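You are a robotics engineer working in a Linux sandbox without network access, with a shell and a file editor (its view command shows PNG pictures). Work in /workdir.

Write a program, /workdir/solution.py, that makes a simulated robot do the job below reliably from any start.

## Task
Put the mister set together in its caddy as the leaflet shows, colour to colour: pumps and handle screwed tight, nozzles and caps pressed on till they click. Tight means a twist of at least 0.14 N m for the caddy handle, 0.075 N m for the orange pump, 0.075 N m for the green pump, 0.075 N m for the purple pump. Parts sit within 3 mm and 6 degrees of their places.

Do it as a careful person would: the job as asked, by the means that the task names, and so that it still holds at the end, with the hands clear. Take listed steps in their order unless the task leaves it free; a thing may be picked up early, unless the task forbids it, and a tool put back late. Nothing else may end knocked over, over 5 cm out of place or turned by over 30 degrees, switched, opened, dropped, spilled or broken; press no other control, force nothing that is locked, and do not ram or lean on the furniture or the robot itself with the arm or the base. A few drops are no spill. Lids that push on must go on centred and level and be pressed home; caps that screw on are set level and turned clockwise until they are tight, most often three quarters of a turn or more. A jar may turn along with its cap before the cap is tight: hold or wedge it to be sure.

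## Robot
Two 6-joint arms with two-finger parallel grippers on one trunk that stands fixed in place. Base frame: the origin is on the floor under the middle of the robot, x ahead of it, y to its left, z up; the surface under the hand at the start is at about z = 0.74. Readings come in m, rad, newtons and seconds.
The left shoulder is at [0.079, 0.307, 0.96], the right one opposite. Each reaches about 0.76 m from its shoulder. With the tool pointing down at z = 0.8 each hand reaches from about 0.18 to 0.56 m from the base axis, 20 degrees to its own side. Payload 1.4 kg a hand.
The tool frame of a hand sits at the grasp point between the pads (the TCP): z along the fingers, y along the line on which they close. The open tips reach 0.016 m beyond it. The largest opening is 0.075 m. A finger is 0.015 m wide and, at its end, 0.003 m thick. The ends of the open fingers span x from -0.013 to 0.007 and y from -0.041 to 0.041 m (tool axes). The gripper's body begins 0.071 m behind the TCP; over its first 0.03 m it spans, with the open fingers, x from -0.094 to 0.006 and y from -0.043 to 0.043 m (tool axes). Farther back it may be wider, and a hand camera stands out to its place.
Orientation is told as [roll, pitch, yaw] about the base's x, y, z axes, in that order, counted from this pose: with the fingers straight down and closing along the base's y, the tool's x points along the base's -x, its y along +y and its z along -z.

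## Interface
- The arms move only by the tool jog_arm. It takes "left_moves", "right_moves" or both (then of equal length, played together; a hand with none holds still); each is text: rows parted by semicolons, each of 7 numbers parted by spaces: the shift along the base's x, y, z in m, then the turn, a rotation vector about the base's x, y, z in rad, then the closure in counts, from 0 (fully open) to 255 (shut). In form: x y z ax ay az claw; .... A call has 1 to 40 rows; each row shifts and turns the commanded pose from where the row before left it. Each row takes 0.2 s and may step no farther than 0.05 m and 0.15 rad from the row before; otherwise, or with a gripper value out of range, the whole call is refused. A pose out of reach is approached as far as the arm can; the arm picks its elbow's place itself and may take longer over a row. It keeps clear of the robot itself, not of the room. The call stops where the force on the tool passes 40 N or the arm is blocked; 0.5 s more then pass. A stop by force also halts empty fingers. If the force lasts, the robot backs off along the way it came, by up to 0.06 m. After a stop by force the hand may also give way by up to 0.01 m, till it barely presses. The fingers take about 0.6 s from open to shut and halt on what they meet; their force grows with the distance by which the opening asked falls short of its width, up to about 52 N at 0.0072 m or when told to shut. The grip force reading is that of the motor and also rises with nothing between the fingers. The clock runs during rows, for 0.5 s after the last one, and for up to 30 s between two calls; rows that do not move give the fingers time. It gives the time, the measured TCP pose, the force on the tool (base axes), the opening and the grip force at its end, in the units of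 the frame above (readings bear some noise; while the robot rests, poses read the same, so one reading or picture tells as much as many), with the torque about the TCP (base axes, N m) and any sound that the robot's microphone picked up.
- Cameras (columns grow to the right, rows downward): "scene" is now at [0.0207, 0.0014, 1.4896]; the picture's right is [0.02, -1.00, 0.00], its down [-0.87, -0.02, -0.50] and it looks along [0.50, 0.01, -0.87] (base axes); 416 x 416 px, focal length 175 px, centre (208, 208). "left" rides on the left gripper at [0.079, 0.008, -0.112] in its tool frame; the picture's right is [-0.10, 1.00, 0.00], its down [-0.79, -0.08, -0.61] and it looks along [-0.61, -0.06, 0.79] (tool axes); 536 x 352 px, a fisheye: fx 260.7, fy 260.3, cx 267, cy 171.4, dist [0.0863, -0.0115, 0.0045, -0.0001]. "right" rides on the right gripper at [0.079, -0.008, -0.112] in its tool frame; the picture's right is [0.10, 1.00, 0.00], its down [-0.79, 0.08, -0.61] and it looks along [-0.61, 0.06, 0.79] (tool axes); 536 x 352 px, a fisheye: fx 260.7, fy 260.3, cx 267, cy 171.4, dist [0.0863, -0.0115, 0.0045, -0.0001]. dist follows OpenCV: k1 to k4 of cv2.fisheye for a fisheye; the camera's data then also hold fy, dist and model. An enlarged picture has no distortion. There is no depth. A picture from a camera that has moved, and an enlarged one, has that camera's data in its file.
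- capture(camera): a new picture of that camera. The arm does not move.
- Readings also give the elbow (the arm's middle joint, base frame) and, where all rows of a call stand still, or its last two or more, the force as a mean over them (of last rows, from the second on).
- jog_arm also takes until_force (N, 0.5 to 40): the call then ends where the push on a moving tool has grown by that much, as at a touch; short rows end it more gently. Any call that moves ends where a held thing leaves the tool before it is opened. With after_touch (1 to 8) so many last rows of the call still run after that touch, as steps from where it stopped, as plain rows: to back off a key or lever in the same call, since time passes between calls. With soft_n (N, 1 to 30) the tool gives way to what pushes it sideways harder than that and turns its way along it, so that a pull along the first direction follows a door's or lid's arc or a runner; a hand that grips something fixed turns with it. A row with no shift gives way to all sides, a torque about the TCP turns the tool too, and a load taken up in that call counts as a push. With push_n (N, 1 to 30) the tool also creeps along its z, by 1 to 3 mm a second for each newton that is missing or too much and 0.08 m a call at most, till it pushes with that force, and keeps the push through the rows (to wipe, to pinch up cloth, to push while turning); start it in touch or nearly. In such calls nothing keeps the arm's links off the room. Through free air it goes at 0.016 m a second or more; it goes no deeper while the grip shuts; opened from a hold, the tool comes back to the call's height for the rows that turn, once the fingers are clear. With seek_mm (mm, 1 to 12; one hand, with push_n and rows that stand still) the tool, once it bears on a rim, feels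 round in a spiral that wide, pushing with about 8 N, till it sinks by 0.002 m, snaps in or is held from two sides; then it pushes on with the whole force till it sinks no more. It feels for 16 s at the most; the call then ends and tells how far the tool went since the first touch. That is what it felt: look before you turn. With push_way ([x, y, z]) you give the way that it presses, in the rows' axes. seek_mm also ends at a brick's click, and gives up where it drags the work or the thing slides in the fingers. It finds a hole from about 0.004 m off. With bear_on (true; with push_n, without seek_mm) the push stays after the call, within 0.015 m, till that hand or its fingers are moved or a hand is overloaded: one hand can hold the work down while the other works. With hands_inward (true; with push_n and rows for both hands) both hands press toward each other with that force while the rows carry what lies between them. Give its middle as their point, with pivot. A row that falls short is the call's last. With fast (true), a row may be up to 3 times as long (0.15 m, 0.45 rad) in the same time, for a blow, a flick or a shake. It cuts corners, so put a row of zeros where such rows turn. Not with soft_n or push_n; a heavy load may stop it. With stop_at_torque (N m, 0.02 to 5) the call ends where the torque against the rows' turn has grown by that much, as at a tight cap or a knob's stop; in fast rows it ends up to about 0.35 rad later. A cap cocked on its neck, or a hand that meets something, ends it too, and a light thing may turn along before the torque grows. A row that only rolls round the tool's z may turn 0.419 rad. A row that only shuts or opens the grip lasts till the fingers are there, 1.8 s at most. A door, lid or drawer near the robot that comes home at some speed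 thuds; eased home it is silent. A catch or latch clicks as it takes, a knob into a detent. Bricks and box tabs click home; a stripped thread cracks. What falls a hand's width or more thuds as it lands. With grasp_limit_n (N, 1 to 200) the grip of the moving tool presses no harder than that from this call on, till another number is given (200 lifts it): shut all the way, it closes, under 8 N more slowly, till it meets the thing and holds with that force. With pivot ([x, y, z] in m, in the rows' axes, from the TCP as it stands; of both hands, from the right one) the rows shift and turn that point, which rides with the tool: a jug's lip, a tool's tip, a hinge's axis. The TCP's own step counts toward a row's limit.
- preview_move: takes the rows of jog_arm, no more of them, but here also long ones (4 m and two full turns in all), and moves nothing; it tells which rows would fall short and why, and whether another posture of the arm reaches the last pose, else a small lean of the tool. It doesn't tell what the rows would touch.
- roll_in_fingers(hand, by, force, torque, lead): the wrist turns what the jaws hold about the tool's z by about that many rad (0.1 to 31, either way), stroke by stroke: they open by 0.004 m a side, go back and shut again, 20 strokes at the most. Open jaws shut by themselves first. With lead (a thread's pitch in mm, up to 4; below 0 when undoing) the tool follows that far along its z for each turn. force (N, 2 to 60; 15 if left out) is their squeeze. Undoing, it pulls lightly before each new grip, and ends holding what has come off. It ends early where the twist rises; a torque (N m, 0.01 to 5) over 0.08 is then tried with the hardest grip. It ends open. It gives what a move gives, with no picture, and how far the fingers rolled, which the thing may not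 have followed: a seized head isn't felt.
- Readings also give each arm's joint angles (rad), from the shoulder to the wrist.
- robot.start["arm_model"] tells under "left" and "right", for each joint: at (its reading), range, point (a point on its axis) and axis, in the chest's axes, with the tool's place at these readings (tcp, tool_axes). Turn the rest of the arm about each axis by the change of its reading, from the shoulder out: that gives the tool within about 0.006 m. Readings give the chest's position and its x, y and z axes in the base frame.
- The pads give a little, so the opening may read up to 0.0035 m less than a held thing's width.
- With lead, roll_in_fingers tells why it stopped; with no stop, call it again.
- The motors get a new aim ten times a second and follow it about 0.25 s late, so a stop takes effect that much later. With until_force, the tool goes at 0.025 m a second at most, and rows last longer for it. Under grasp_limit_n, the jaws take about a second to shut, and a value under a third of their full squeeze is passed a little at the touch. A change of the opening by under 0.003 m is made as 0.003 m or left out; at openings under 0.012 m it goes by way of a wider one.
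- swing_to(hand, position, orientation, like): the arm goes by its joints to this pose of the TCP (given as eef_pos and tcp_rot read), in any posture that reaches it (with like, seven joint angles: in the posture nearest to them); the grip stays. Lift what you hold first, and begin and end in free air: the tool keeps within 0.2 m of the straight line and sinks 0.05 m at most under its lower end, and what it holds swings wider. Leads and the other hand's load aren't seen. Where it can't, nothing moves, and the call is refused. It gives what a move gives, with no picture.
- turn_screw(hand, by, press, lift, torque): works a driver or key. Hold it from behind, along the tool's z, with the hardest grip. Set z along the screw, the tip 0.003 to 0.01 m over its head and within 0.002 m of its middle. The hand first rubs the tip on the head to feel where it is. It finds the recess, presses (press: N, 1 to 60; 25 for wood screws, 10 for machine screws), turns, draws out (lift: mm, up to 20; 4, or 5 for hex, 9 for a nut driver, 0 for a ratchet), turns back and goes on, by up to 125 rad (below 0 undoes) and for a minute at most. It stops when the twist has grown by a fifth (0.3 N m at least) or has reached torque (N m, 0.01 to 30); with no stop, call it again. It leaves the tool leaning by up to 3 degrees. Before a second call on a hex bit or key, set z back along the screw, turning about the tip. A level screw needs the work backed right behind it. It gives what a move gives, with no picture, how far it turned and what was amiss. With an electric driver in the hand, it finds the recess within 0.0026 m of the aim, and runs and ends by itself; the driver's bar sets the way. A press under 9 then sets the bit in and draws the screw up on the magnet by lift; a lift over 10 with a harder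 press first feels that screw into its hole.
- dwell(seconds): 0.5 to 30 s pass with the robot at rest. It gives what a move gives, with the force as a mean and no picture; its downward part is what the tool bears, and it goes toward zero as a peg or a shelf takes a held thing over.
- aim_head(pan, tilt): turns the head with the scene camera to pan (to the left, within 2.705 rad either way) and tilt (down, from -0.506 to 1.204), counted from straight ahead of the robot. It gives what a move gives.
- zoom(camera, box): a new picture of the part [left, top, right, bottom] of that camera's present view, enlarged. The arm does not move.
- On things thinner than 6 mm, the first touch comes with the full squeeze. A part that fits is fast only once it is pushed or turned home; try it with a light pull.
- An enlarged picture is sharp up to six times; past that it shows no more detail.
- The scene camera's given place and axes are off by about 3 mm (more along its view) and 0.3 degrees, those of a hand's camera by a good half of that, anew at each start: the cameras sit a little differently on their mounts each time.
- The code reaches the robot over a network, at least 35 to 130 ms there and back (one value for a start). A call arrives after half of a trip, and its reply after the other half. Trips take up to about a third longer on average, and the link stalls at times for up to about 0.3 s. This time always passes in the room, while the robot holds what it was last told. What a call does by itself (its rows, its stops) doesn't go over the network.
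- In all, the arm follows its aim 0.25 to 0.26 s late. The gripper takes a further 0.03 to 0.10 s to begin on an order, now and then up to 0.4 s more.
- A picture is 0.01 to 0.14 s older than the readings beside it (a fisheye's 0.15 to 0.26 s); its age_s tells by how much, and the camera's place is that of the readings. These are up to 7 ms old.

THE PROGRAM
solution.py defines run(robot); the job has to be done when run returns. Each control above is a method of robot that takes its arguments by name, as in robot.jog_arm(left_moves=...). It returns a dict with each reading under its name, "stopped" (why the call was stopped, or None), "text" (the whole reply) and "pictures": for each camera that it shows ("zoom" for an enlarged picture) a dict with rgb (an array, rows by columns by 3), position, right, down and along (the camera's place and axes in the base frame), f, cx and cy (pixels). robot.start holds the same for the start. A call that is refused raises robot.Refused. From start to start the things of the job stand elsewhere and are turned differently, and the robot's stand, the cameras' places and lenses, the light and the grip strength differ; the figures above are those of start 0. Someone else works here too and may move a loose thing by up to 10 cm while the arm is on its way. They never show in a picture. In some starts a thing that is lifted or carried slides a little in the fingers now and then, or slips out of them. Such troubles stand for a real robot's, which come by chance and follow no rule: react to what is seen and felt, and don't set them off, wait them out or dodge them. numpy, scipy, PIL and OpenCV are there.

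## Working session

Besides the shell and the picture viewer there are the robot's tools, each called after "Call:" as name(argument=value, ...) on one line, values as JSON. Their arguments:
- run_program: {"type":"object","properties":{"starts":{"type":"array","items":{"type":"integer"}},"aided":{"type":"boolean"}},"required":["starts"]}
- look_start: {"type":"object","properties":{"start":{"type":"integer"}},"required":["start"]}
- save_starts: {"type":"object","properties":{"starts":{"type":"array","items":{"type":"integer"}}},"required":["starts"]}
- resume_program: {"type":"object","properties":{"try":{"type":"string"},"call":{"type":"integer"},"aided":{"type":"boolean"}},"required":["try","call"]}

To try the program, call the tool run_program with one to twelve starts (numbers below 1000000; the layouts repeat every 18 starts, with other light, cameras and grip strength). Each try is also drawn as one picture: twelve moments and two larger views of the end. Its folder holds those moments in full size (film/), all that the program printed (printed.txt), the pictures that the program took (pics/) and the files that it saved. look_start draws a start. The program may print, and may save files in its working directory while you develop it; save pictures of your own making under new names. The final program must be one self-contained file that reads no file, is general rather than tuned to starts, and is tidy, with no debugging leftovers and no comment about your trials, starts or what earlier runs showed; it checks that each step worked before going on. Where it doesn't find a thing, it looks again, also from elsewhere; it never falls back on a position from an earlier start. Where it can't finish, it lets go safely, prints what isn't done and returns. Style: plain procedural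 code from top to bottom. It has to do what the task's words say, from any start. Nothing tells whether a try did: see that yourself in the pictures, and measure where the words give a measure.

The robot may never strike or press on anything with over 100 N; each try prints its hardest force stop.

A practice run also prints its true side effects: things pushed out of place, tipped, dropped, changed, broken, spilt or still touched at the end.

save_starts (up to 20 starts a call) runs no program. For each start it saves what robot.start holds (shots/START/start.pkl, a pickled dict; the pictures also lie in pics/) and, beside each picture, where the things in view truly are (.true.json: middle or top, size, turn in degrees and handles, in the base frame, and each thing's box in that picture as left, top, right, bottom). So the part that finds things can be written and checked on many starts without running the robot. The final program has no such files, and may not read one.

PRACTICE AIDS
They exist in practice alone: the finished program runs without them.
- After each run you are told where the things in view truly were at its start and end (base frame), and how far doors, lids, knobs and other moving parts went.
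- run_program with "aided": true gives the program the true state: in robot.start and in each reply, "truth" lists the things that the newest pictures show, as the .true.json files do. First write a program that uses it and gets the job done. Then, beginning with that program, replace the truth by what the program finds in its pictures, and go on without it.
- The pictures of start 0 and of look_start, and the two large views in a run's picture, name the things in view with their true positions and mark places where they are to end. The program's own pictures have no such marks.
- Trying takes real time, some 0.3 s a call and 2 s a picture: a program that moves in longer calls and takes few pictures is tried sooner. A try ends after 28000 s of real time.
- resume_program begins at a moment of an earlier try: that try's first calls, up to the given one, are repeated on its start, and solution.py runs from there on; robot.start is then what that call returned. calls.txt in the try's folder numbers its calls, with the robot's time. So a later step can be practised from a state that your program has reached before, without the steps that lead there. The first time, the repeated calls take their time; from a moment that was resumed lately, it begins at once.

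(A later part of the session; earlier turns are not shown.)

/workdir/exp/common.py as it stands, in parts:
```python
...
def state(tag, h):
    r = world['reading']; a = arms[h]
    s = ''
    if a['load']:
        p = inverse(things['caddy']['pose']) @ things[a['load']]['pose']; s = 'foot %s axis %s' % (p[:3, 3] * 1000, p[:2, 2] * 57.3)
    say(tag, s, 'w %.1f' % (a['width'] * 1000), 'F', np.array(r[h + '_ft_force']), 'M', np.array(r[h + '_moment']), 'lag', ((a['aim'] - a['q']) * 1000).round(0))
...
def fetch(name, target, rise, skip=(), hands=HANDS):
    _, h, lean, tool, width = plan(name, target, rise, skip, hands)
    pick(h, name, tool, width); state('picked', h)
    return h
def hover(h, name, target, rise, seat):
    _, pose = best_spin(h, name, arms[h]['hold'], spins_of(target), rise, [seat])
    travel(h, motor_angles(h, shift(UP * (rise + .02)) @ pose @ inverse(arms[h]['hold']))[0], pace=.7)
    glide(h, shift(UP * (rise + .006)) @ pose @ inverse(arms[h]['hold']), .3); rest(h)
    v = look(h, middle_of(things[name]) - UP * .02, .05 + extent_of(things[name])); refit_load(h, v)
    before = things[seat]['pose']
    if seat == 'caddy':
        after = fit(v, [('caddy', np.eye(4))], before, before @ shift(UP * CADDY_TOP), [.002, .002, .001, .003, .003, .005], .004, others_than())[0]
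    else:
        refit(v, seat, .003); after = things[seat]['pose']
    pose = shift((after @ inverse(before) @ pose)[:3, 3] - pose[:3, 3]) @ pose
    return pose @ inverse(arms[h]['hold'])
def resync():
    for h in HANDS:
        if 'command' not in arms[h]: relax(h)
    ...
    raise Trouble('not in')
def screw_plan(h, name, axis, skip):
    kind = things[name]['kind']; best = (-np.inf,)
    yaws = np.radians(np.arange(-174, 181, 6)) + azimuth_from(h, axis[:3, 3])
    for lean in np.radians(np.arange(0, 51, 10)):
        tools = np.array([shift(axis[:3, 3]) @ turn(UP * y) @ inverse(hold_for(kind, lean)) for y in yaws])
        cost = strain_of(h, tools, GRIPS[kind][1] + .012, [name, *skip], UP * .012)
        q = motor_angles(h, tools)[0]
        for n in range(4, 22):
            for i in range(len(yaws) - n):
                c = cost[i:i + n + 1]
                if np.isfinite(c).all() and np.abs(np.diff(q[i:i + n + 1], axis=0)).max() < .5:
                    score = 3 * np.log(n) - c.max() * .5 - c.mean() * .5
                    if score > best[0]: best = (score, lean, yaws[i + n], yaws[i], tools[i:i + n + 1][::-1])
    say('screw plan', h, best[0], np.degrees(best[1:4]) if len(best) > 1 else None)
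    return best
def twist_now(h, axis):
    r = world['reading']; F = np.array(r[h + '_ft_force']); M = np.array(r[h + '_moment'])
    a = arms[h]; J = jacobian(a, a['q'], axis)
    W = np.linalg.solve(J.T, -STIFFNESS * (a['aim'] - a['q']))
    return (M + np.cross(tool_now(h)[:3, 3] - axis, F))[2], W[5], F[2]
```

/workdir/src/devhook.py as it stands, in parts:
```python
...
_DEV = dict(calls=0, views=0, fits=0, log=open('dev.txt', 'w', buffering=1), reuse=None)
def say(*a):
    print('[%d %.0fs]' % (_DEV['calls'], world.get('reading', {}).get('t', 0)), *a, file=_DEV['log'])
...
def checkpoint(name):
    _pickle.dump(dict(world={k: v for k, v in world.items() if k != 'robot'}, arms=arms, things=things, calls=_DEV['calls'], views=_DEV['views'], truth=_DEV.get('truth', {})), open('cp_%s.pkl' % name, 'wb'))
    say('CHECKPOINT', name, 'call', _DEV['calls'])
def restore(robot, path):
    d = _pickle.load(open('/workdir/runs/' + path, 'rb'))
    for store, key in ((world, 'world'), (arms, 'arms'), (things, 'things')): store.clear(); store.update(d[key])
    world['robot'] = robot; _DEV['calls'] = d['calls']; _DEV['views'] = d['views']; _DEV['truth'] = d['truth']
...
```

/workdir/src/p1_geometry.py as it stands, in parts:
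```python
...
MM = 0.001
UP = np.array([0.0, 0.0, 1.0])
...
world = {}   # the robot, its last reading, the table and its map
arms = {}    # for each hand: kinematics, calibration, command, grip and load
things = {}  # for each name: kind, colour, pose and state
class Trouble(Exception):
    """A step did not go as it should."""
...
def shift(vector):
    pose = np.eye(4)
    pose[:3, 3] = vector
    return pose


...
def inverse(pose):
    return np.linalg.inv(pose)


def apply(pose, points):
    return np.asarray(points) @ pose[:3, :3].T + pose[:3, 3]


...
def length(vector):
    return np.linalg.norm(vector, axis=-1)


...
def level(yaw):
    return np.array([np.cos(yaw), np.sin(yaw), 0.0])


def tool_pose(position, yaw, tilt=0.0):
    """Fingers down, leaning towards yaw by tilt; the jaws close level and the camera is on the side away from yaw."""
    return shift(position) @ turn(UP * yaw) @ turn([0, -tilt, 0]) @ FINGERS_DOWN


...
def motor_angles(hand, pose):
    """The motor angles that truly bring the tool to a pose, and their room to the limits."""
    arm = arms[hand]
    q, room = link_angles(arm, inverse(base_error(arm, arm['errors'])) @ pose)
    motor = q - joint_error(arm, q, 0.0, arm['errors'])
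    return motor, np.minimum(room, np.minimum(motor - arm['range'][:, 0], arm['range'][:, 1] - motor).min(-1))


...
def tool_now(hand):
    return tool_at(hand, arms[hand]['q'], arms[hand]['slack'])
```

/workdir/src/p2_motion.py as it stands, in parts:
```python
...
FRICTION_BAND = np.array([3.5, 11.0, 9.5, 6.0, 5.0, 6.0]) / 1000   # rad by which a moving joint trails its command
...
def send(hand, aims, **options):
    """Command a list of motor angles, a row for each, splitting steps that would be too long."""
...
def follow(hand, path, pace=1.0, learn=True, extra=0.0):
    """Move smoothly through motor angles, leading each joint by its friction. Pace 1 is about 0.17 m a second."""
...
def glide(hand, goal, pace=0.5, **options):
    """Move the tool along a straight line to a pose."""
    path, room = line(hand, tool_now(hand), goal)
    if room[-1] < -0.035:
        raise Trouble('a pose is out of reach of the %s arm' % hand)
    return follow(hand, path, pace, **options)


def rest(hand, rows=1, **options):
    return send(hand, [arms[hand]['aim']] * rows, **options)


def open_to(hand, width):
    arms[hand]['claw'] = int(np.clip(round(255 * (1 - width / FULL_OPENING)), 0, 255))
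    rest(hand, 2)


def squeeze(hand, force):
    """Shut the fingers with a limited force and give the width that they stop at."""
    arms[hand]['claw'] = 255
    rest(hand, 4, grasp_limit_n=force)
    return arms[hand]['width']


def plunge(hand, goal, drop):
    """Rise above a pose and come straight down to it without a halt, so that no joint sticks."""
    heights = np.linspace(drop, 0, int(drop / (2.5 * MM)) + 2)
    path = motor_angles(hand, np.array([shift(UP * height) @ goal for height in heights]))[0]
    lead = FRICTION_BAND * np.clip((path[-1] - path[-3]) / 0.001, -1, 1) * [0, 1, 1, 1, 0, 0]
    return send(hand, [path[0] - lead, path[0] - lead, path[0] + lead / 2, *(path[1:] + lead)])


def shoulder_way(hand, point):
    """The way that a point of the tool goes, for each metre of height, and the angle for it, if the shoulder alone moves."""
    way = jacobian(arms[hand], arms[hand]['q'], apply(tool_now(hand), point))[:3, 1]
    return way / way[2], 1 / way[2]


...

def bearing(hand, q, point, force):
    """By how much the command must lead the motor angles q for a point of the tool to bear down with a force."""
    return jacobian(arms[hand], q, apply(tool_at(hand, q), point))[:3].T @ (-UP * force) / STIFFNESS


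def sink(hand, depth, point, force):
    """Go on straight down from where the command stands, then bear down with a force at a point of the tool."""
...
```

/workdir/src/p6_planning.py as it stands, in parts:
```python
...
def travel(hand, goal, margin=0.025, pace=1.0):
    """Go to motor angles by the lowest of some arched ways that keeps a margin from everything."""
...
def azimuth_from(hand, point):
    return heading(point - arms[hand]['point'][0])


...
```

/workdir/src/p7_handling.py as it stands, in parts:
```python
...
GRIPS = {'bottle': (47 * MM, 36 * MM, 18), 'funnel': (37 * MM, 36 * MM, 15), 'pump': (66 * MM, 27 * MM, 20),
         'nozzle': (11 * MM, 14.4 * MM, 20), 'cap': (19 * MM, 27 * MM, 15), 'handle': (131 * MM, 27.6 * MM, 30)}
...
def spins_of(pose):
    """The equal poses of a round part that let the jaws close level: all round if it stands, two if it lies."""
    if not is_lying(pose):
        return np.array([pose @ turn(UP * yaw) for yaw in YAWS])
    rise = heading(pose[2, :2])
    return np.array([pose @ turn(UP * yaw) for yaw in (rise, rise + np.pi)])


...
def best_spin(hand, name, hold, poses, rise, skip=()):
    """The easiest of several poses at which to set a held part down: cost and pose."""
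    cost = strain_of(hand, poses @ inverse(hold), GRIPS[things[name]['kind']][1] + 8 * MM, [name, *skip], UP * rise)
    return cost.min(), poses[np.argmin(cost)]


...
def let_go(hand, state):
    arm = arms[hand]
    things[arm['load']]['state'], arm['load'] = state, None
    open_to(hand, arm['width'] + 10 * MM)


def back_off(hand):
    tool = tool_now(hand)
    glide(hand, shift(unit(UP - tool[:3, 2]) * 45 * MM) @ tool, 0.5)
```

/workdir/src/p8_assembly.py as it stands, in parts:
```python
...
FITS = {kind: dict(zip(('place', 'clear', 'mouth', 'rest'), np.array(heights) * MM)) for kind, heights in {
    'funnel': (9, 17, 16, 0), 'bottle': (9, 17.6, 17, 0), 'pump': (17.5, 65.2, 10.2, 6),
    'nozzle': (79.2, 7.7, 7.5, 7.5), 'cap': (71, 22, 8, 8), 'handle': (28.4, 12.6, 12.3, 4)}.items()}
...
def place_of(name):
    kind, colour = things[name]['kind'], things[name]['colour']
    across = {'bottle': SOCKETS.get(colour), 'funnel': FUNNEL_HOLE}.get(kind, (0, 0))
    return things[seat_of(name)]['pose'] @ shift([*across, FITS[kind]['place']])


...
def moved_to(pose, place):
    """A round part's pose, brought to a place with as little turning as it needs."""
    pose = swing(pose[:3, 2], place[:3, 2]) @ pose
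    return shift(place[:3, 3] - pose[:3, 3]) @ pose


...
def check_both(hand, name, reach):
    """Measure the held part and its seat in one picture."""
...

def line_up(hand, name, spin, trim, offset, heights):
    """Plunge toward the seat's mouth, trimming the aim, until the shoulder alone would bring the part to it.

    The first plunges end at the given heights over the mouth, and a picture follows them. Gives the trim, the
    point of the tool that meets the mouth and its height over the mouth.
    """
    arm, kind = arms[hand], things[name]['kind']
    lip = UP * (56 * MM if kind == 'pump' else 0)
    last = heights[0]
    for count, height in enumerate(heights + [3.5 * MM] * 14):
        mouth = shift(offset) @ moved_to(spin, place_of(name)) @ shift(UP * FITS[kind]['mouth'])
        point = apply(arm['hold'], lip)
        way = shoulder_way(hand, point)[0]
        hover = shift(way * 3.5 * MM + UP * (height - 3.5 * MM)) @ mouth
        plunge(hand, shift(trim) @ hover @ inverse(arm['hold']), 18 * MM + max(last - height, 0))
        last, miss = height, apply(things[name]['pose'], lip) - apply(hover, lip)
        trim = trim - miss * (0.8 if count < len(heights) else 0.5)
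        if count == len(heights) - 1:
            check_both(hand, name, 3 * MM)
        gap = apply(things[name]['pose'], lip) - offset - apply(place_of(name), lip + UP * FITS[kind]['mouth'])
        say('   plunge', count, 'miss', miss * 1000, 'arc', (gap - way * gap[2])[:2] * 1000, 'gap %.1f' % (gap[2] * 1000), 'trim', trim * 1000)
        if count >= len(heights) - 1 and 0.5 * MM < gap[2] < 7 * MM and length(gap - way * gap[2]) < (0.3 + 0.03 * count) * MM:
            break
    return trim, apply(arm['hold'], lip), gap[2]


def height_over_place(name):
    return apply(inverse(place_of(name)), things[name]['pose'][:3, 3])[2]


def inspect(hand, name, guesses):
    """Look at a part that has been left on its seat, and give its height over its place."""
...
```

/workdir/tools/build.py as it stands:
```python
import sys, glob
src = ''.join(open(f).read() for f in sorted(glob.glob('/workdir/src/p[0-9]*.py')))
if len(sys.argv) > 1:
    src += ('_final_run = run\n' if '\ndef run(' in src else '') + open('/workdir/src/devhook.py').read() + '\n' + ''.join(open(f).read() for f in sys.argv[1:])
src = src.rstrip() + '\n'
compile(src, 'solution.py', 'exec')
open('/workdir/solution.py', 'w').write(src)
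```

```bash
cd /workdir && cut -c1-200 runs/028*/dev.txt
```

```text
[266 518s] plan handle (np.float64(1.5762084777803644), 'left', np.float64(0.5235987755982988))
[271 531s]   fit v42 left ['handle'] share 0.98 n 152 d [ 2.14  0.61 -0.2 ] [-0.09 -0.01  0.  ] sd [0.37 0.11 0.35]
[277 538s]   fit v43 left ['handle'] share 0.95 n 144 d [ 0.2   0.06 -1.02] [-0.19 -0.1   0.11] sd [0.39 0.11 0.54]
[277 538s] picked foot [-150.36  274.04   38.78] axis [ 0.18 -0.13] w 26.5 F [-0.4 -0.5 -2.4] M [ 0.02 -0.02  0.02] lag [  2.  -9. -15.   3.  -0.  -3.]
[280 543s]   fit v44 left ['handle'] share 0.99 n 107 d [ 0.18  0.07 -0.23] [ 0.01 -0.14 -0.01] sd [0.49 0.14 0.67]
[280 543s]   fit v44 left ['caddy'] share 1.00 n 73 d [0.85 0.65 0.23] [-0.   -0.01  0.15] sd [0.21 0.19 0.36]
[281 546s]    plunge 0 miss [-1.83  1.74  2.34] arc [-3.71  3.16] gap 11.3 trim [ 1.47 -1.39 -1.87]
[282 549s]    plunge 1 miss [-1.8   1.77 -6.41] arc [-1.58  1.6 ] gap 2.6 trim [ 2.9  -2.8   3.26]
[284 552s]   fit v45 left ['handle'] share 0.98 n 108 d [ 0.17 -0.02 -0.22] [-0.   -0.07  0.  ] sd [0.48 0.14 0.66]
[284 552s]   fit v45 left ['caddy'] share 1.00 n 71 d [-0.08 -0.41  0.21] [-0.01 -0.01 -0.06] sd [0.21 0.19 0.35]
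[284 552s]    plunge 2 miss [ 1.04 -0.63  3.66] arc [-0.28  0.78] gap 8.6 trim [ 2.07 -2.3   0.33]
[285 555s]    plunge 3 miss [-1.78  2.39 -6.87] arc [-0.12  1.14] gap -3.4 trim [ 2.96 -3.49  3.76]
[286 558s]    plunge 4 miss [ 0.33 -0.32  1.06] arc [ 0.06 -0.11] gap 4.6 trim [ 2.79 -3.33  3.23]
[287 559s] dip 9.558522935635747 dq [ 0.06  1.25 11.19 -6.78  1.3   0.22] moved [-1.27  1.27 -3.82] off arc [-0.32  0.55  0.  ]
[289 561s]   fit v46 left ['handle'] share 0.97 n 107 d [-0.1   0.03  0.11] [ 0.03  0.03 -0.02] sd [0.46 0.14 0.65]
[289 561s]   fit v46 left ['caddy'] share 1.00 n 75 d [-0.28  0.44  0.18] [ 0.   -0.01 -0.02] sd [0.2  0.18 0.34]
[289 561s]    plunge 0 miss [ 0.54 -0.33  2.68] arc [ 0.28 -0.34] gap 6.0 trim [ 2.36 -3.07  1.09]
[290 565s]    plunge 1 miss [-0.86  0.49 -5.49] arc [ 0.48 -0.53] gap -2.0 trim [ 2.79 -3.31  3.83]
[291 567s]    plunge 2 miss [-0.6   0.37 -0.01] arc [-0.6   0.37] gap 3.5 trim [ 3.09 -3.5   3.84]
[292 570s]    plunge 3 miss [ 0.79 -0.74  2.92] arc [ 0.06 -0.19] gap 6.4 trim [ 2.7  -3.13  2.38]
[293 571s] dip 11.42308904010569 dq [ -0.41   0.71  12.59 -11.91  -0.14  -0.26] moved [-0.19  0.23 -3.58] off arc [ 0.68 -0.44  0.  ]
[295 574s]   fit v47 left ['handle'] share 0.97 n 109 d [ 0.01 -0.02  0.03] [-0.02 -0.02  0.01] sd [0.47 0.14 0.65]
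[295 574s]   fit v47 left ['caddy'] share 1.00 n 83 d [-0.07 -0.04 -0.1 ] [-0.    0.01  0.05] sd [0.18 0.16 0.32]
[295 574s]    plunge 0 miss [-0.98  0.61 -2.48] arc [-0.26  0.19] gap 1.1 trim [ 3.48 -3.62  4.36]
[296 577s]    plunge 1 miss [ 0.24 -0.17  0.38] arc [ 0.15 -0.1 ] gap 3.9 trim [ 3.36 -3.53  4.17]
[297 578s] dip 8.876262847074653 dq [ 0.41  1.07  3.69 -1.15 -1.35 -1.07] moved [-0.99  0.44 -1.65] off arc [-0.58  0.13  0.  ]
[299 581s]   fit v48 left ['handle'] share 0.96 n 109 d [ 0.07  0.02 -0.17] [ 0.03 -0.01 -0.01] sd [0.5  0.14 0.67]
[299 581s]   fit v48 left ['caddy'] share 0.99 n 79 d [ 0.18 -0.08  0.26] [-0.01 -0.01 -0.02] sd [0.19 0.17 0.33]
[299 581s]    plunge 0 miss [ 0.36 -0.16  1.23] arc [-0.22  0.15] gap 4.6 trim [ 3.07 -3.41  3.19]
[300 582s] dip 9.581886346881172 dq [ 0.89  2.73  7.25 -8.34  0.23  1.05] moved [-0.08 -0.04 -3.15] off arc [ 0.7  -0.63  0.  ]
[300 582s] CHECKPOINT handle_hover call 300
[301 585s]    plunge 0 miss [ 0.56 -0.21  0.19] arc [-0.37  0.49] gap 7.2 trim [ 2.62 -3.24  3.04]
[303 588s]   fit v49 left ['handle'] share 0.97 n 111 d [ 0.01 -0.01  0.02] [-0.02 -0.03  0.01] sd [0.47 0.14 0.65]
[303 588s]   fit v49 left ['caddy'] share 1.00 n 111 d [-0.15  0.4  -0.31] [ 0. -0.  0.] sd [0.14 0.14 0.27]
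[303 588s]    plunge 1 miss [-0.75  0.75 -4.11] arc [ 0.54 -0.4 ] gap -0.3 trim [ 3.22 -3.84  6.33]
[304 591s]    plunge 2 miss [ 0.59 -0.55  3.59] arc [-0.41  0.21] gap 7.1 trim [ 2.93 -3.57  4.53]
[305 594s]    plunge 3 miss [-0.62  0.35 -1.41] arc [-0.24  0.06] gap 2.1 trim [ 3.24 -3.74  5.24]
[306 595s] dipped foot [ 0.81 -0.74 39.17] axis [ 0.68 -0.76] w 26.5 F [-4.7  3.4 -1.6] M [-0.05 -0.06 -0.01] lag [-2. -0. -5.  1. -3.  1.]
[306 595s] dq [  1.36   2.07  11.37 -14.13   1.18  -1.24]
[307 595s]        ('addy', [0.485, -0.008, 0.76], 0, -175.0) ('ndle', [0.486, -0.009, 0.851], 1, 177.0)
[309 598s]   fit v50 left ['handle'] share 0.98 n 111 d [-0.08 -0.01  0.21] [ 0.04 -0.01 -0.02] sd [0.49 0.14 0.66]
[309 598s]   fit v50 left ['caddy'] share 1.00 n 100 d [ 0.05 -0.37  0.07] [ 0.   -0.   -0.07] sd [0.15 0.15 0.29]
[309 598s]    plunge 0 miss [-0.21  0.05  1.47] arc [-0.55  0.49] gap 4.7 trim [ 3.41 -3.78  4.06]
[310 601s]    plunge 1 miss [ 0.64 -0.58  0.48] arc [ 0.51 -0.48] gap 4.0 trim [ 3.09 -3.49  3.82]
[311 604s]    plunge 2 miss [ 0.59 -0.55  0.2 ] arc [ 0.53 -0.5 ] gap 3.7 trim [ 2.8  -3.22  3.72]
[312 607s]    plunge 3 miss [-0.63  0.59 -2.47] arc [0.04 0.08] gap 1.0 trim [ 3.11 -3.51  4.96]
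[313 608s] dipped foot [ 0.49 -0.67 37.89] axis [ 0.65 -0.64] w 26.5 F [ 3.6 -3.1  0.3] M [0.03 0.04 0.01] lag [ -2.   2. -12.   7.  -1.  -0.]
[313 608s] dq [  2.08  -1.3   17.96 -18.91   0.35   0.39]
[314 608s]        ('addy', [0.485, -0.008, 0.76], 0, -175.0) ('ndle', [0.486, -0.009, 0.849], 1, 177.0)
[315 609s] sunk foot [ 0.2  -0.33 35.44] axis [ 0.78 -0.7 ] w 26.5 F [-3.2  2.5 -2.3] M [ 0.   -0.07 -0.01] lag [ 1. 12.  2. 14. -2.  1.]
[316 609s]        ('addy', [0.485, -0.008, 0.76], 0, -175.0) ('ndle', [0.486, -0.009, 0.848], 1, 177.0)
[317 609s]   fit v51 left ['handle'] share 0.94 n 112 d [ 0.01 -0.03 -0.25] [-0.02 -0.03  0.01] sd [0.45 0.14 0.64]
[317 609s]   fit v51 left ['caddy'] share 0.99 n 113 d [-0.73  0.43 -0.61] [0.02 0.01 0.01] sd [0.14 0.13 0.27]
[317 609s] seen foot [ 0.88 -0.71 36.27] axis [ 0.73 -0.68] w 26.5 F [-3.2  2.5 -2.3] M [ 0.   -0.07 -0.01] lag [ 1. 12.  2. 14. -2.  1.]
[317 609s] CHECKPOINT handle_on call 317
[318 609s] END cpu 3
[318 609s] CHECKPOINT end call 318
```

```bash
cd /workdir && cat > exp/e17.py <<'EOF'
def peek(robot, h):
    robot.capture(camera=h); t = _DEV['truth']
    say('      ', *[(n[-4:], t[n]['centre'], t[n]['tilt'], t[n]['yaw']) for n in ('bamboo caddy', 'caddy handle')])
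def plunge2(hand, goal, drop, step):
    heights = np.linspace(drop, 0, int(round(drop / step)) + 1)
    path = motor_angles(hand, np.array([shift(UP * height) @ goal for height in heights]))[0]
    lead = FRICTION_BAND * np.clip((path[-1] - path[-2]) / 0.0005, -1, 1) * [0, 1, 1, 1, 0, 0]
    send(hand, [path[0] - lead, path[0] - lead, *(path[1:] + lead)])
    return path
def experiment(robot):
    restore(robot, '020_start0/cp_screwed.pkl')
    back_off('right')
    things['green pump']['pose'] = things['green bottle']['pose'] @ shift(UP * .0175)
    name = 'handle'; GRIPS[name] = (.131, .0276, 50)
    h = fetch(name, place_of(name), .02); a = arms[h]
    _, spin = best_spin(h, name, a['hold'], spins_of(place_of(name)), .02, ['caddy'])
    foot = a['hold'][:3, 3]
    goals = [(shift(UP * .05) @ spin @ inverse(a['hold']), foot), (tool_pose([.56, .3, .87], 0, .3), np.zeros(3))]
    goals[1] = (shift(UP * .1) @ goals[1][0], foot)
    for goal, point in goals:
        travel(h, motor_angles(h, shift(UP * .02) @ goal)[0], pace=.7); rest(h)
        say('q', a['q'], 'bias', a['bias'] * 1000, 'band', a['band'] * 1000)
        for drop, step in ((.02, .0025), (.02, .005), (.024, .008), (.024, .012)):
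            for k in range(5):
                path = plunge2(h, goal, drop, step)
                if k == 0: say('drop', drop, step, 'joint travel', (path[-1] - path[0]) * 1000)
                say('   err', (a['q'] - path[-1]) * 1000, 'lag', ((a['aim'] - a['q']) * 1000).round(0), 'miss', (apply(tool_now(h), point) - apply(goal, point)) * 1000)
                if k >= 3:
                    q0 = a['q'].copy(); p0 = apply(tool_now(h), point); way, per = shoulder_way(h, point)
                    hold = q0 - a['bias']
                    aim = hold + np.eye(6)[1] * (a['band'][1] - .008 * per)
                    send(h, [hold, aim]); d = apply(tool_now(h), point) - p0
                    say('      dip 8: dq', (a['q'] - q0) * 1000, 'lag', ((a['aim'] - a['q']) * 1000).round(0), 'moved', d * 1000, 'off arc', (d - way * d[2]) * 1000)
    travel(h, motor_angles(h, shift(UP * .04) @ spin @ inverse(a['hold']))[0], pace=.7); rest(h)
    check_both(h, name, .006)
    trim = np.zeros(3)
    for k in range(4):
        trim, point, gap = line_up(h, name, spin, trim, np.zeros(3), [.011, .011, .007] if k == 0 else [.0035])
        sink(h, gap + .008, point, 1); state('dipped', h); peek(robot, h)
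        if height_over_place(name) < FITS[name]['mouth'] - .003: break
    else: return
    sink(h, .002, point, 3); state('sunk', h); peek(robot, h)
    checkpoint('handle_on')
    high = height_over_place(name)
    glide(h, tool_now(h), .2); let_go(h, 'set'); peek(robot, h)
    back_off(h); rest(h); peek(robot, h)
    high = inspect(h, name, [high])
    things[name]['pose'] = place_of(name) @ shift(UP * high)
    _, lean, y0, y1, tools = screw_plan(h, name, things[name]['pose'], [])
    rel = inverse(shift(things[name]['pose'][:3, 3])) @ tools
    point = apply(inverse(rel[0]), UP * .131)
    travel(h, motor_angles(h, shift(UP * .04) @ tools[0])[0]); glide(h, tools[0], .3)
    for k in range(16):
        high = inspect(h, name, [high])
        tools = shift(place_of(name)[:3, 3] + UP * high) @ rel; axis = apply(tools[0], point)
        path = motor_angles(h, tools)[0]
        follow(h, [path[0]], .3, learn=False)
        squeeze(h, 30)
        pressed = np.array([q + bearing(h, q, point, 4) for q in path])
        pressed = pressed + np.clip(np.gradient(pressed, axis=0) / .003, -1, 1) * a['band'] - a['bias']
        half = len(path) // 2
        for part in (pressed[:half + 1], pressed[half:]):
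            send(h, part)
            say(' twist %.0f' % (twist_now(h, axis)[0] * 1000), world['reading'][h + '_ft_force'], 'at', (apply(tool_now(h), point) - axis) * 1000); peek(robot, h)
        follow(h, [path[-1]], .3, learn=False)
        open_to(h, .040)
        follow(h, path[::-1], .8, learn=False)
        if abs(_DEV['truth']['bamboo caddy']['yaw'] + 175) > 12: break
    checkpoint('tight')
    robot.aim_head(pan=2.6, tilt=-.4)
EOF
python3 tools/build.py exp/common.py exp/e17.py
```

```text
(no output)
```

Call:
resume_program(try="020_start0", call=265, aided=true)

```text
start 0: the program ran to its end; ended at 622 s after 60 calls; force stops 0; side effects: none; picture: runs/029_start0/film.png
truly, at the start (base frame, m): bamboo caddy middle [0.485, -0.008, 0.76], turned -175.0 degrees; orange bottle middle [0.542, 0.135, 0.782], turned 167.0 degrees; green bottle middle [0.446, 0.251, 0.782], turned 158.0 degrees; purple bottle middle [0.431, 0.403, 0.782], turned -9.0 degrees; refill funnel middle [0.461, -0.332, 0.813], turned -158.0 degrees; caddy handle middle [0.313, 0.251, 0.812], turned -164.0 degrees; orange pump middle [0.52, -0.453, 0.753], turned -14.0 degrees; orange nozzle middle [0.391, -0.151, 0.747], turned -151.0 degrees; orange cap middle [0.365, 0.131, 0.754], turned -11.0 degrees; green pump middle [0.373, -0.296, 0.752], turned -130.0 degrees; green nozzle middle [0.346, 0.044, 0.747], turned 33.0 degrees; green cap middle [0.353, 0.189, 0.754], turned -174.0 degrees; purple pump middle [0.563, -0.38, 0.753], turned -179.0 degrees; purple nozzle middle [0.534, -0.159, 0.747], turned 21.0 degrees; purple cap middle [0.288, 0.333, 0.754], turned 92.0 degrees; soap box middle [0.415, 0.485, 0.748], turned -84.0 degrees
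truly, at the end (base frame, m): bamboo caddy middle [0.485, -0.008, 0.76], turned -175.0 degrees; orange bottle middle [0.52, 0.034, 0.791], turned 144.0 degrees; green bottle middle [0.528, -0.044, 0.791], turned -28.0 degrees; purple bottle middle [0.45, -0.051, 0.791], turned -64.0 degrees; refill funnel middle [0.443, 0.027, 0.77], turned -72.0 degrees; caddy handle middle [0.645, 0.313, 0.753], turned -86.0 degrees; orange pump middle [0.52, -0.453, 0.753], turned -14.0 degrees; orange cap middle [0.365, 0.131, 0.754], turned -11.0 degrees; green pump middle [0.528, -0.044, 0.81], turned -147.0 degrees; green cap middle [0.353, 0.189, 0.754], turned -174.0 degrees; purple pump middle [0.563, -0.38, 0.753], turned -179.0 degrees; purple cap middle [0.288, 0.333, 0.754], turned 92.0 degrees; hand cream box middle [0.515, 0.475, 0.748], turned -84.0 degrees; soap box middle [0.415, 0.485, 0.748], turned -84.0 degrees; pink mailer right inner wall middle [0.405, 0.606, 0.741], turned to 0.0 degrees (shut 90.0, open 0.0); pink mailer right wall top middle [0.405, 0.64, 0.741], turned to 0.0 degrees (shut 90.0, open 0.0)
truly, parts that move: pink mailer right front ear turns from 90 (shut) to 0 (open) degrees: -0 at the start, -0 to -0 on the way, -0 at the end; pink mailer right inner wall turns from 90 (shut) to 0 (open) degrees: 0 at the start, 0 to 0 on the way, 0 at the end; pink mailer right wall top turns from 90 (shut) to 0 (open) degrees: 0 at the start, 0 to 0 on the way, 0 at the end
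ent(_Counting(robot))
    ~~~~~~~~~~^^^^^^^^^^^^^^^^^^
  File "solution.py", line 1307, in experiment
    path = plunge2(h, goal, drop, step)
  File "solution.py", line 1290, in plunge2
    send(hand, [path[0] - lead, path[0] - lead, *(path[1:] + lead)])
    ~~~~^^^^^^^^^^^^^^^^^^^^^^^^^^^^^^^^^^^^^^^^^^^^^^^^^^^^^^^^^^^^
  File "solution.py", line 280, in send
    raise Stopped('the %s arm stopped: %s' % (hand, reading['stopped'] or 'out of reach'))
<run_path>.Stopped: the left arm stopped: stopped in row 5 (left hand): the held thing left the tool; the commanded pose is now the measured one
```

```bash
cd /workdir && grep -v "fit v" runs/029*/dev.txt | cut -c1-180
```

```text
[266 518s] plan handle (np.float64(1.5762084777803644), 'left', np.float64(0.5235987755982988))
[277 538s] picked foot [-149.88  274.22   39.68] axis [ 0.1  -0.07] w 26.5 F [ 0.2 -0.9 -0.6] M [ 0.01  0.01 -0.02] lag [ -1.  -7. -13.   1.  -3.  -3.]
[279 543s] q [0.65 0.74 0.87 1.04 1.65 0.05] bias [-0.6   1.58 -2.05  6.66  0.73  0.18] band [4.23 9.08 7.44 5.31 4.94 5.22]
[280 545s] drop 0.02 0.0025 joint travel [  0.46 -17.08 109.21 -92.12   0.22   0.4 ]
[280 545s]    err [-1.21 11.16 -0.33 10.36  1.27  1.46] lag [  1. -22.  10. -16.  -1.  -1.] miss [-3.28  4.66 -6.57]
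[281 548s]    err [-0.72 11.93 -5.3  11.68  0.97  1.75] lag [  1. -23.  15. -18.  -1.  -2.] miss [-2.45  3.86 -5.39]
[282 550s]    err [-0.48 14.24 -9.8  17.2   1.45  2.03] lag [  0. -25.  19. -23.  -1.  -2.] miss [-3.03  4.22 -5.4 ]
[283 553s]    err [-2.28  5.97 10.84  1.92  1.27  1.36] lag [  2. -17.  -1.  -8.  -1.  -1.] miss [-3.28  4.65 -6.96]
[284 554s]       dip 8: dq [ 1.26  3.71  8.89 -5.    0.22 -1.09] lag [-1. 20. -7. -2. -1.  1.] moved [-1.39  1.08 -4.26] off arc [-0.39  0.33  0.  ]
[285 557s]    err [-1.49  7.35  3.34  5.3   2.4   1.13] lag [  1. -18.   6. -11.  -2.  -1.] miss [-2.13  4.06 -5.37]
[286 558s]       dip 8: dq [ 1.34  5.95  7.35 -4.79  0.93 -0.24] lag [-1. 17. -5. -2. -2.  0.] moved [-1.32  1.06 -4.88] off arc [-0.2   0.21  0.  ]
[287 560s] drop 0.02 0.005 joint travel [  0.46 -17.08 109.21 -92.12   0.22   0.4 ]
[287 560s]    err [ -1.22  18.42 -15.88  20.97   0.56   0.07] lag [  1. -29.  25. -27.  -1.  -0.] miss [-2.94  4.14 -5.68]
[288 561s]    err [-1.12 14.49 -6.72 13.87  0.66  0.11] lag [  1. -25.  16. -20.  -1.  -0.] miss [-3.04  4.24 -6.34]
[289 563s]    err [-1.3   8.54  2.92  7.35  0.7  -0.11] lag [  1. -20.   7. -13.  -1.   0.] miss [-3.08  4.32 -6.08]
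[290 565s]    err [-0.78  9.25  3.68  8.23  0.75  0.33] lag [  1. -20.   6. -14.  -1.  -0.] miss [-3.65  4.65 -6.73]
[291 566s]       dip 8: dq [ 1.27  2.33  7.7  -3.21  0.54 -0.4 ] lag [-1. 21. -6. -3. -1.  0.] moved [-1.59  0.91 -3.37] off arc [-0.8   0.31  0.  ]
[292 568s]    err [-0.08 13.36 -1.89 10.52  2.01  0.82] lag [  0. -24.  11. -17.  -2.  -1.] miss [-3.21  4.2  -6.96]
[293 569s]       dip 8: dq [ 1.16 10.61  3.28  0.64  0.95  0.48] lag [-1. 13. -1. -7. -2. -1.] moved [-2.42  1.64 -6.44] off arc [-0.92  0.5   0.  ]
[294 570s] drop 0.024 0.008 joint travel [   0.55  -22.2   134.2  -111.97    0.26    0.48]
[294 570s]    err [-1.26 14.99 -3.65  9.65  0.62 -0.03] lag [  1. -26.  13. -16.  -1.   0.] miss [-2.96  3.55 -7.36]
[295 572s]    err [ -0.38  19.61 -13.77  15.12   1.84   0.62] lag [  0. -31.  23. -21.  -2.  -1.] miss [-2.17  3.12 -6.59]
[296 574s]    err [  0.58  18.18 -12.14  18.     2.87   1.37] lag [ -1. -29.  22. -24.  -3.  -1.] miss [-3.26  4.02 -6.68]
[297 575s]    err [-0.   16.59 -7.51 12.04  2.07  0.87] lag [  0. -28.  17. -18.  -2.  -1.] miss [-2.76  3.55 -7.02]
[298 576s]       dip 8: dq [ 1.25  5.92  4.41  0.94  0.83 -0.22] lag [-1. 17. -2. -8. -2.  0.] moved [-2.12  1.62 -4.33] off arc [-1.1   0.86  0.  ]
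[299 578s]    err [-1.35  5.77  5.82  8.24  2.32  1.35] lag [  1. -17.   4. -14.  -2.  -1.] miss [-4.03  4.57 -5.71]
[300 579s]       dip 8: dq [ 0.27  5.18  7.54 -4.66 -0.93 -1.11] lag [ 0. 18. -5. -2.  0.  1.] moved [-1.34  0.87 -4.52] off arc [-0.29  0.08  0.  ]
[301 580s] drop 0.024 0.012 joint travel [   0.55  -22.2   134.2  -111.97    0.26    0.48]
[301 580s]    err [-2.25  3.62 13.83  1.73  1.    0.27] lag [  2. -15.  -4.  -8.  -1.  -0.] miss [-4.15  4.52 -6.75]
[302 582s]    err [-0.77  5.55 11.98  3.57  1.75  0.34] lag [  1. -17.  -2. -10.  -2.  -0.] miss [-4.34  4.69 -7.18]
[303 583s]    err [-0.53  9.2   9.1   3.85  1.77  0.54] lag [  1. -20.   0. -10.  -2.  -1.] miss [-4.03  4.43 -7.95]
[304 584s]    err [-0.86 10.81  4.37  7.07  1.69  0.3 ] lag [  1. -22.   5. -13.  -2.  -0.] miss [-3.78  4.28 -7.42]
[305 585s]       dip 8: dq [-0.35  3.59 14.96 -5.85 -2.06  0.  ] lag [  1.  20. -13.  -1.   1.  -0.] moved [-3.17  1.92 -6.29] off arc [-1.69  0.8   0.  ]
[306 587s]    err [ 0.05  5.72 19.06 -2.24  0.91  0.99] lag [ -0. -17. -10.  -4.  -1.  -1.] miss [-4.84  4.7  -9.24]
[307 588s]       dip 8: dq [-1.85  2.25 13.7  -8.58 -0.87 -1.61] lag [  2.  21. -12.   2.   0.   1.] moved [-1.49  1.29 -4.88] off arc [-0.32  0.41  0.  ]
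[309 593s] q [ 0.02  0.96  0.39  1.45  1.61 -0.03] bias [ 0.02 -3.42  2.95  1.66  1.11  0.14] band [ 4.47 11.08  9.44  7.31  5.09  5.2 ]
[310 595s] drop 0.02 0.0025 joint travel [  0.1   33.03  -0.02 -33.14   0.03   0.1 ]
[310 595s]    err [   2.78  -57.64  172.65 -122.46    1.41   -0.42] lag [  -3.   69. -173.   87.   -1.    0.] miss [  7.28  -1.92 -13.  ]
[311 598s]    err [  1.57 -37.48  95.61 -79.49  -1.28  -1.62] lag [ -2.  48. -96.  44.   1.   2.] miss [ 9.53 -2.19 -4.24]
[312 600s]    err [  2.03 -43.93 108.13 -90.89  -0.87   0.7 ] lag [  -2.   55. -108.   55.    1.   -1.] miss [11.1  -2.32 -4.32]
[313 603s]    err [  2.02 -34.15  80.24 -76.58  -1.17  -0.04] lag [ -2.  45. -80.  41.   1.   0.] miss [12.05 -2.35 -2.11]
[314 604s]       dip 8: dq [-0.   25.85 -5.35  4.51 -0.13 -0.21] lag [-0.  6.  2. -6. -1.  0.] moved [ -3.62   0.05 -10.92] off arc [-0.7 -0.   0. ]
[315 607s]    err [  2.11 -48.37 119.07 -92.82  -0.47   1.91] lag [  -2.   59. -119.   57.    0.   -2.] miss [ 9.48 -2.32 -4.88]
[316 608s]       dip 8: dq [  1.28 -10.38  69.78 -38.25  -0.06   0.85] lag [ -1.  42. -73.  37.  -1.  -1.] moved [ -3.41  -0.13 -11.7 ] off arc [-0.2  -0.18  0.  ]
[317 610s] drop 0.02 0.005 joint travel [  0.1   33.03  -0.02 -33.14   0.03   0.1 ]
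[317 610s]    err [   1.69  -71.13  146.38 -107.04   -0.75    1.62] lag [  -2.   82. -146.   72.    1.   -2.] miss [10.46 -2.34 -0.68]
[318 611s]    err [  2.82 -51.22 116.73 -93.58   0.25   2.52] lag [  -3.   62. -117.   58.   -0.   -3.] miss [10.93 -2.29 -2.72]
[319 613s]    err [   1.52  -59.53  131.78 -103.87    0.01    1.49] lag [  -2.   71. -132.   68.   -0.   -1.] miss [11.62 -2.13 -2.57]
[320 615s]    err [   2.25  -60.06  129.45 -101.14    0.11    2.07] lag [  -2.   71. -130.   66.   -0.   -2.] miss [11.34 -2.22 -1.8 ]
[321 616s]       dip 8: dq [  0.27  18.58  17.01 -11.42  -0.95   0.02] lag [ -0.  13. -20.  10.  -0.  -0.] moved [ -2.73  -0.17 -12.49] off arc [ 0.6  -0.23  0.  ]
[322 618s]    err [  1.72 -52.34 118.54 -95.73   0.09   1.64] lag [  -2.   63. -119.   60.   -0.   -2.] miss [11.33 -2.14 -2.84]
[323 619s]       dip 8: dq [ -0.95   5.42  38.22 -23.23  -1.31  -0.87] lag [  1.  26. -41.  22.   0.   1.] moved [ -2.42   0.22 -11.36] off arc [0.64 0.17 0.  ]
[324 619s]   ROBOT jog_arm ['heard: thud', 'stopped in row 5 (left hand): the held thing left the tool; the commanded pose is now the measured one']
[325 622s] Traceback (most recent call last):
  File "solution.py", line 1174, in run
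    experiment(_Counting(robot))
    ~~~~~~~~~~^^^^^^^^^^^^^^^^^^
  File "solution.py", line 1307, in experiment
    path = plunge2(h, goal, drop, step)
  File "solution.py", line 1290, in plunge2
    send(hand, [path[0] - lead, path[0] - lead, *(path[1:] + lead)])
    ~~~~^^^^^^^^^^^^^^^^^^^^^^^^^^^^^^^^^^^^^^^^^^^^^^^^^^^^^^^^^^^^
  File "solution.py", line 280, in send
    raise Stopped('the %s arm stopped: %s' % (hand, reading['stopped'] or 'out of reach'))
<run_path>.Stopped: the left arm stopped: stopped in row 5 (left hand): the held thing left the tool; the commanded pose is now the measured one

[325 622s] END cpu 2
[325 622s] CHECKPOINT end call 325
```

View /workdir/runs/029_start0/film.png

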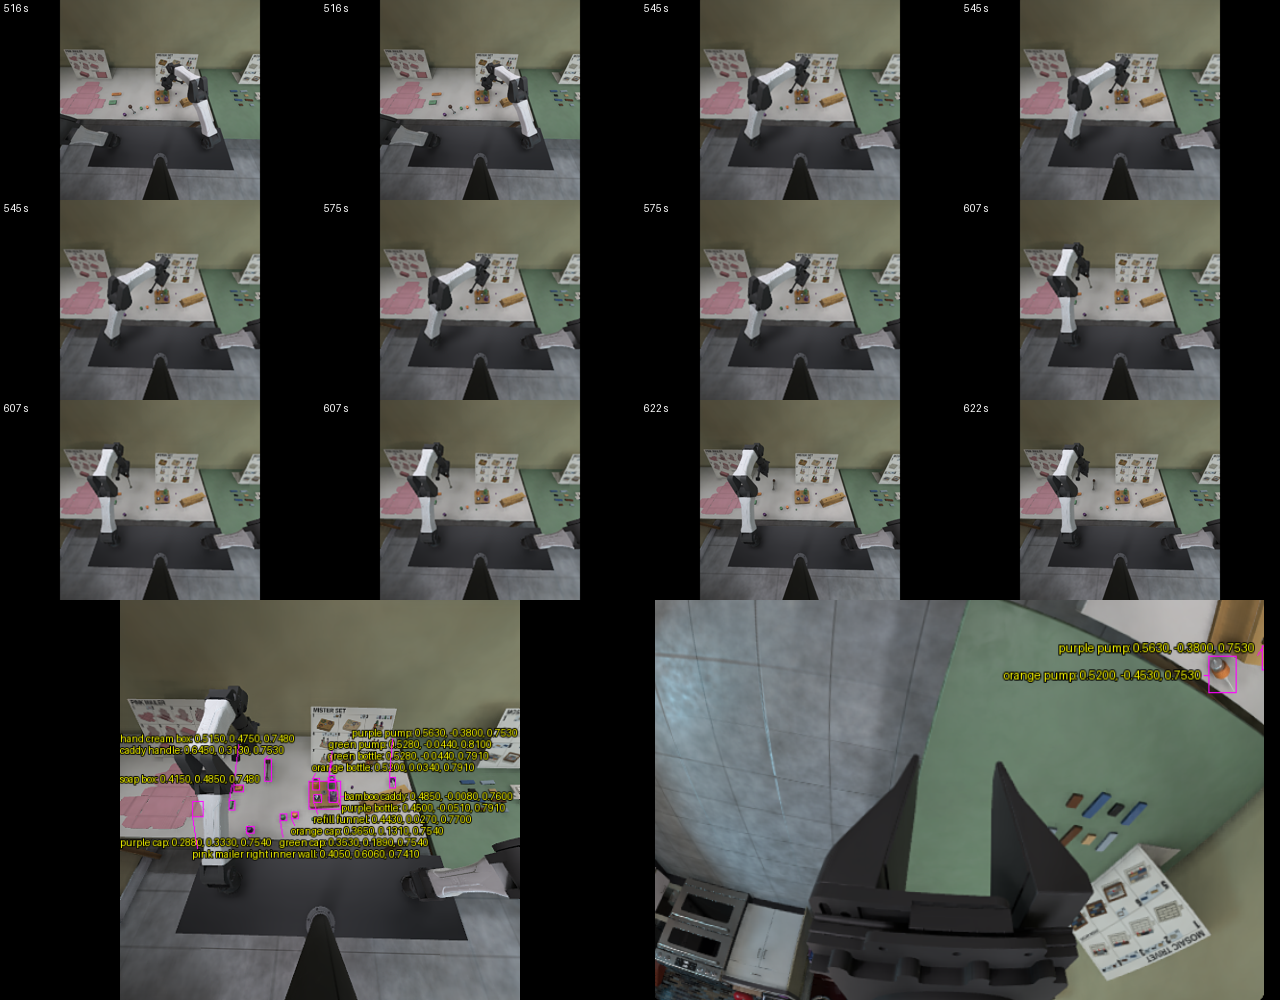

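```bash
cd /workdir && tail -8 runs/029_start0/calls.txt | cut -c1-400; ls runs/029_start0 runs/029_start0/film; grep -l "left the tool" runs/*/dev.txt
```

```text
318 611.3 s jog_arm
319 613.1 s jog_arm
320 614.9 s jog_arm
321 616.0 s jog_arm
322 617.8 s jog_arm
323 618.8 s jog_arm
324 620.7 s jog_arm
325 621.5 s swing_to
runs/029_start0:
calls.txt
cp_end.pkl
dev.txt
film
film.png
pics
printed.txt
solution.py
v

runs/029_start0/film:
00_516s.png
01_516s.png
02_545s.png
03_545s.png
04_545s.png
05_575s.png
06_575s.png
07_607s.png
08_607s.png
09_607s.png
10_622s.png
11_622s.png
runs/029_start0/dev.txt
```

```bash
cd /workdir
python3 - <<'EOF'
s=open('src/p2_motion.py').read()
i=s.index("def plunge("); j=s.index("def bearing(")
s=s[:i]+'''def descent(hand, goal, drop):
    """Motor angles straight down to a pose, 3 mm apart."""
    heights = np.linspace(drop, 0, int(round(drop / (3 * MM))) + 1)
    return motor_angles(hand, np.array([shift(UP * height) @ goal for height in heights]))[0]


def lead_down(hand, goal):
    """By how much the command must lead the joints against their friction on the way down to a pose."""
    path = descent(hand, goal, 12 * MM)
    return FRICTION_BAND * np.clip((path[-1] - path[0]) / 0.004, -1, 1) * [0, 1, 1, 1, 0, 0]


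def plunge(hand, goal, drop, lead):
    """Rise above a pose and come straight down to it without a halt, so that no joint sticks."""
    path = descent(hand, goal, drop)
    return send(hand, [path[0] - lead, path[0] - lead, path[0] + lead / 2, *(path[1:] + lead)])


'''+s[j:]
open('src/p2_motion.py','w').write(s)
s=open('src/p8_assembly.py').read()
i=s.index("def line_up("); j=s.index("def height_over_place")
s=s[:i]+'''def lip_of(name):
    """The point of a part, in its own frame, that meets the seat's mouth."""
    return UP * (56 * MM if things[name]['kind'] == 'pump' else 0)


def enter(hand, name, spin):
    """Bring a held part down on its seat. Plunges that end in the air show by how much the aim must be trimmed."""
    arm, heights, lip = arms[hand], FITS[things[name]['kind']], lip_of(name)
    lead = lead_down(hand, shift(UP * heights['mouth']) @ spin @ inverse(arm['hold']))
    trim = np.zeros(3)

    def go_to(height, drop):
        goal = shift(offset) @ moved_to(spin, place_of(name)) @ shift(UP * height)
        plunge(hand, shift(trim) @ goal @ inverse(arm['hold']), max(drop, height_over_place(name) - height), lead)
        miss = apply(things[name]['pose'], lip) - apply(goal, lip)
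        say('   plunge to %.1f' % (height * 1000), 'miss', miss * 1000, 'trim', trim * 1000)
        return miss

    outward = level(azimuth_from(hand, spin[:3, 3]))
    for attempt, (out, across) in enumerate(((0, 0), (0, 0), (1, 0), (-1, 0), (0, 1), (0, -1), (1.5, 1), (-1.5, -1), (1.5, -1), (-1.5, 1))):
        offset = (out * outward + across * np.cross(UP, outward)) * 0.7 * MM
        if attempt == 0:
            trim = trim - go_to(heights['clear'] + 13 * MM, 18 * MM)
        trim = trim - go_to(heights['clear'] + 6 * MM, 18 * MM) * (0.8 if attempt == 0 else 0.3)
        check_both(hand, name, 3 * MM)
        for count in range(5):
            miss = go_to(heights['mouth'] + 4.5 * MM, 18 * MM)
            trim = trim - 0.5 * miss
            if length(miss[:2]) < (0.45 + 0.1 * count) * MM and abs(miss[2]) < 2 * MM:
                break
        sinks_in = heights['rest'] < heights['mouth'] - 5 * MM
        go_to(heights['mouth'] - (6 if sinks_in else 3) * MM, 27 * MM)
        if not sinks_in or height_over_place(name) < heights['mouth'] - 3 * MM:
            return
    raise Trouble('the %s does not go in' % name)


'''+s[j:]
open('src/p8_assembly.py','w').write(s)
s=open('exp/e17.py').read()
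i=s.index("    foot = a['hold']"); j=s.index("    travel(h, motor_angles(h, shift(UP * .04) @ spin")
s=s[:i]+s[j:]
i=s.index("    trim = np.zeros(3)"); j=s.index("    checkpoint('handle_on')")
s=s[:i]+'''    enter(h, name, spin); state('entered', h); peek(robot, h); point = a['hold'][:3, 3]
    sink(h, height_over_place(name) - .004, point, 3); state('sunk', h); peek(robot, h)
'''+s[j:]
open('exp/e17.py','w').write(s)
EOF
python3 tools/build.py exp/common.py exp/e17.py
```

```text
(no output)
```

Call:
resume_program(try="020_start0", call=265, aided=true)

```text
start 0: the program ran to its end; ended at 543 s after 15 calls; force stops 0; side effects: caddy handle is still touched; picture: runs/030_start0/film.png
truly, at the start (base frame, m): bamboo caddy middle [0.485, -0.008, 0.76], turned -175.0 degrees; orange bottle middle [0.542, 0.135, 0.782], turned 167.0 degrees; green bottle middle [0.446, 0.251, 0.782], turned 158.0 degrees; purple bottle middle [0.431, 0.403, 0.782], turned -9.0 degrees; refill funnel middle [0.461, -0.332, 0.813], turned -158.0 degrees; caddy handle middle [0.313, 0.251, 0.812], turned -164.0 degrees; orange pump middle [0.52, -0.453, 0.753], turned -14.0 degrees; orange nozzle middle [0.391, -0.151, 0.747], turned -151.0 degrees; orange cap middle [0.365, 0.131, 0.754], turned -11.0 degrees; green pump middle [0.373, -0.296, 0.752], turned -130.0 degrees; green nozzle middle [0.346, 0.044, 0.747], turned 33.0 degrees; green cap middle [0.353, 0.189, 0.754], turned -174.0 degrees; purple pump middle [0.563, -0.38, 0.753], turned -179.0 degrees; purple nozzle middle [0.534, -0.159, 0.747], turned 21.0 degrees; purple cap middle [0.288, 0.333, 0.754], turned 92.0 degrees; soap box middle [0.415, 0.485, 0.748], turned -84.0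 degrees
truly, at the end (base frame, m): bamboo caddy middle [0.485, -0.008, 0.76], turned -175.0 degrees; orange bottle middle [0.52, 0.034, 0.791], turned 144.0 degrees; green bottle middle [0.528, -0.044, 0.791], turned -28.0 degrees; purple bottle middle [0.45, -0.051, 0.791], turned -64.0 degrees; refill funnel middle [0.443, 0.027, 0.77], turned -72.0 degrees; caddy handle middle [0.484, -0.007, 0.879], turned 177.0 degrees; orange pump middle [0.52, -0.453, 0.753], turned -14.0 degrees; orange cap middle [0.365, 0.131, 0.754], turned -11.0 degrees; green pump middle [0.528, -0.044, 0.81], turned -147.0 degrees; green cap middle [0.353, 0.189, 0.754], turned -174.0 degrees; purple pump middle [0.563, -0.38, 0.753], turned -179.0 degrees; purple nozzle middle [0.534, -0.159, 0.747], turned 21.0 degrees; purple cap middle [0.288, 0.333, 0.754], turned 92.0 degrees; mister leaflet middle [0.778, -0.145, 0.873], turned -92.0 degrees; pump holder middle [0.451, -0.307, 0.775], turned -68.0 degrees
truly, parts that move: pink mailer right front ear turns from 90 (shut) to 0 (open) degrees: -0 at the start, -0 to -0 on the way, -0 at the end; pink mailer right inner wall turns from 90 (shut) to 0 (open) degrees: 0 at the start, 0 to 0 on the way, 0 at the end
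Traceback (most recent call last):
  File "solution.py", line 1183, in run
    experiment(_Counting(robot))
    ~~~~~~~~~~^^^^^^^^^^^^^^^^^^
  File "solution.py", line 1310, in experiment
    enter(h, name, spin); state('entered', h); peek(robot, h); point = a['hold'][:3, 3]
    ~~~~~^^^^^^^^^^^^^^^
TypeError: enter() missing 2 required positional arguments: 'mouth' and 'depth'
```

```bash
cd /workdir && grep -v "fit v" runs/030*/dev.txt | cut -c1-150
```

```text
[266 518s] plan handle (np.float64(1.5762084777803644), 'left', np.float64(0.5235987755982988))
[277 538s] picked foot [-151.14  274.38   38.43] axis [0.17 0.03] w 26.5 F [-0.2 -0.8 -1.1] M [ 0.02  0.   -0.01] lag [  2.  -6. -19.   3.  -0.  -2.]
[280 543s] Traceback (most recent call last):
  File "solution.py", line 1183, in run
    experiment(_Counting(robot))
    ~~~~~~~~~~^^^^^^^^^^^^^^^^^^
  File "solution.py", line 1310, in experiment
    enter(h, name, spin); state('entered', h); peek(robot, h); point = a['hold'][:3, 3]
    ~~~~~^^^^^^^^^^^^^^^
TypeError: enter() missing 2 required positional arguments: 'mouth' and 'depth'

[280 543s] END cpu 1
[280 543s] CHECKPOINT end call 280
```

```bash
cd /workdir && python3 - <<'EOF'
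s=open('exp/common.py').read()
i=s.index("def enter("); j=s.index("def screw_plan")
s=s[:i]+s[j:]
i=s.index("def hover("); j=s.index("def resync")
s=s[:i]+s[j:]
open('exp/common.py','w').write(s)
s=open('tools/build.py').read()
s=s.replace("compile(src,","import re, collections\ndup = [n for n, c in collections.Counter(re.findall(r'^def (\\w+)', src, re.M)).items() if c > 1 and n not in ('look', 'fit', 'run')]\nif dup: print('DUPLICATE', dup)\ncompile(src,")
open('tools/build.py','w').write(s)
EOF
python3 tools/build.py exp/common.py exp/e17.py; python3 -m pyflakes solution.py 2>&1 | head
```

```text
python3.13: No module named pyflakes
```

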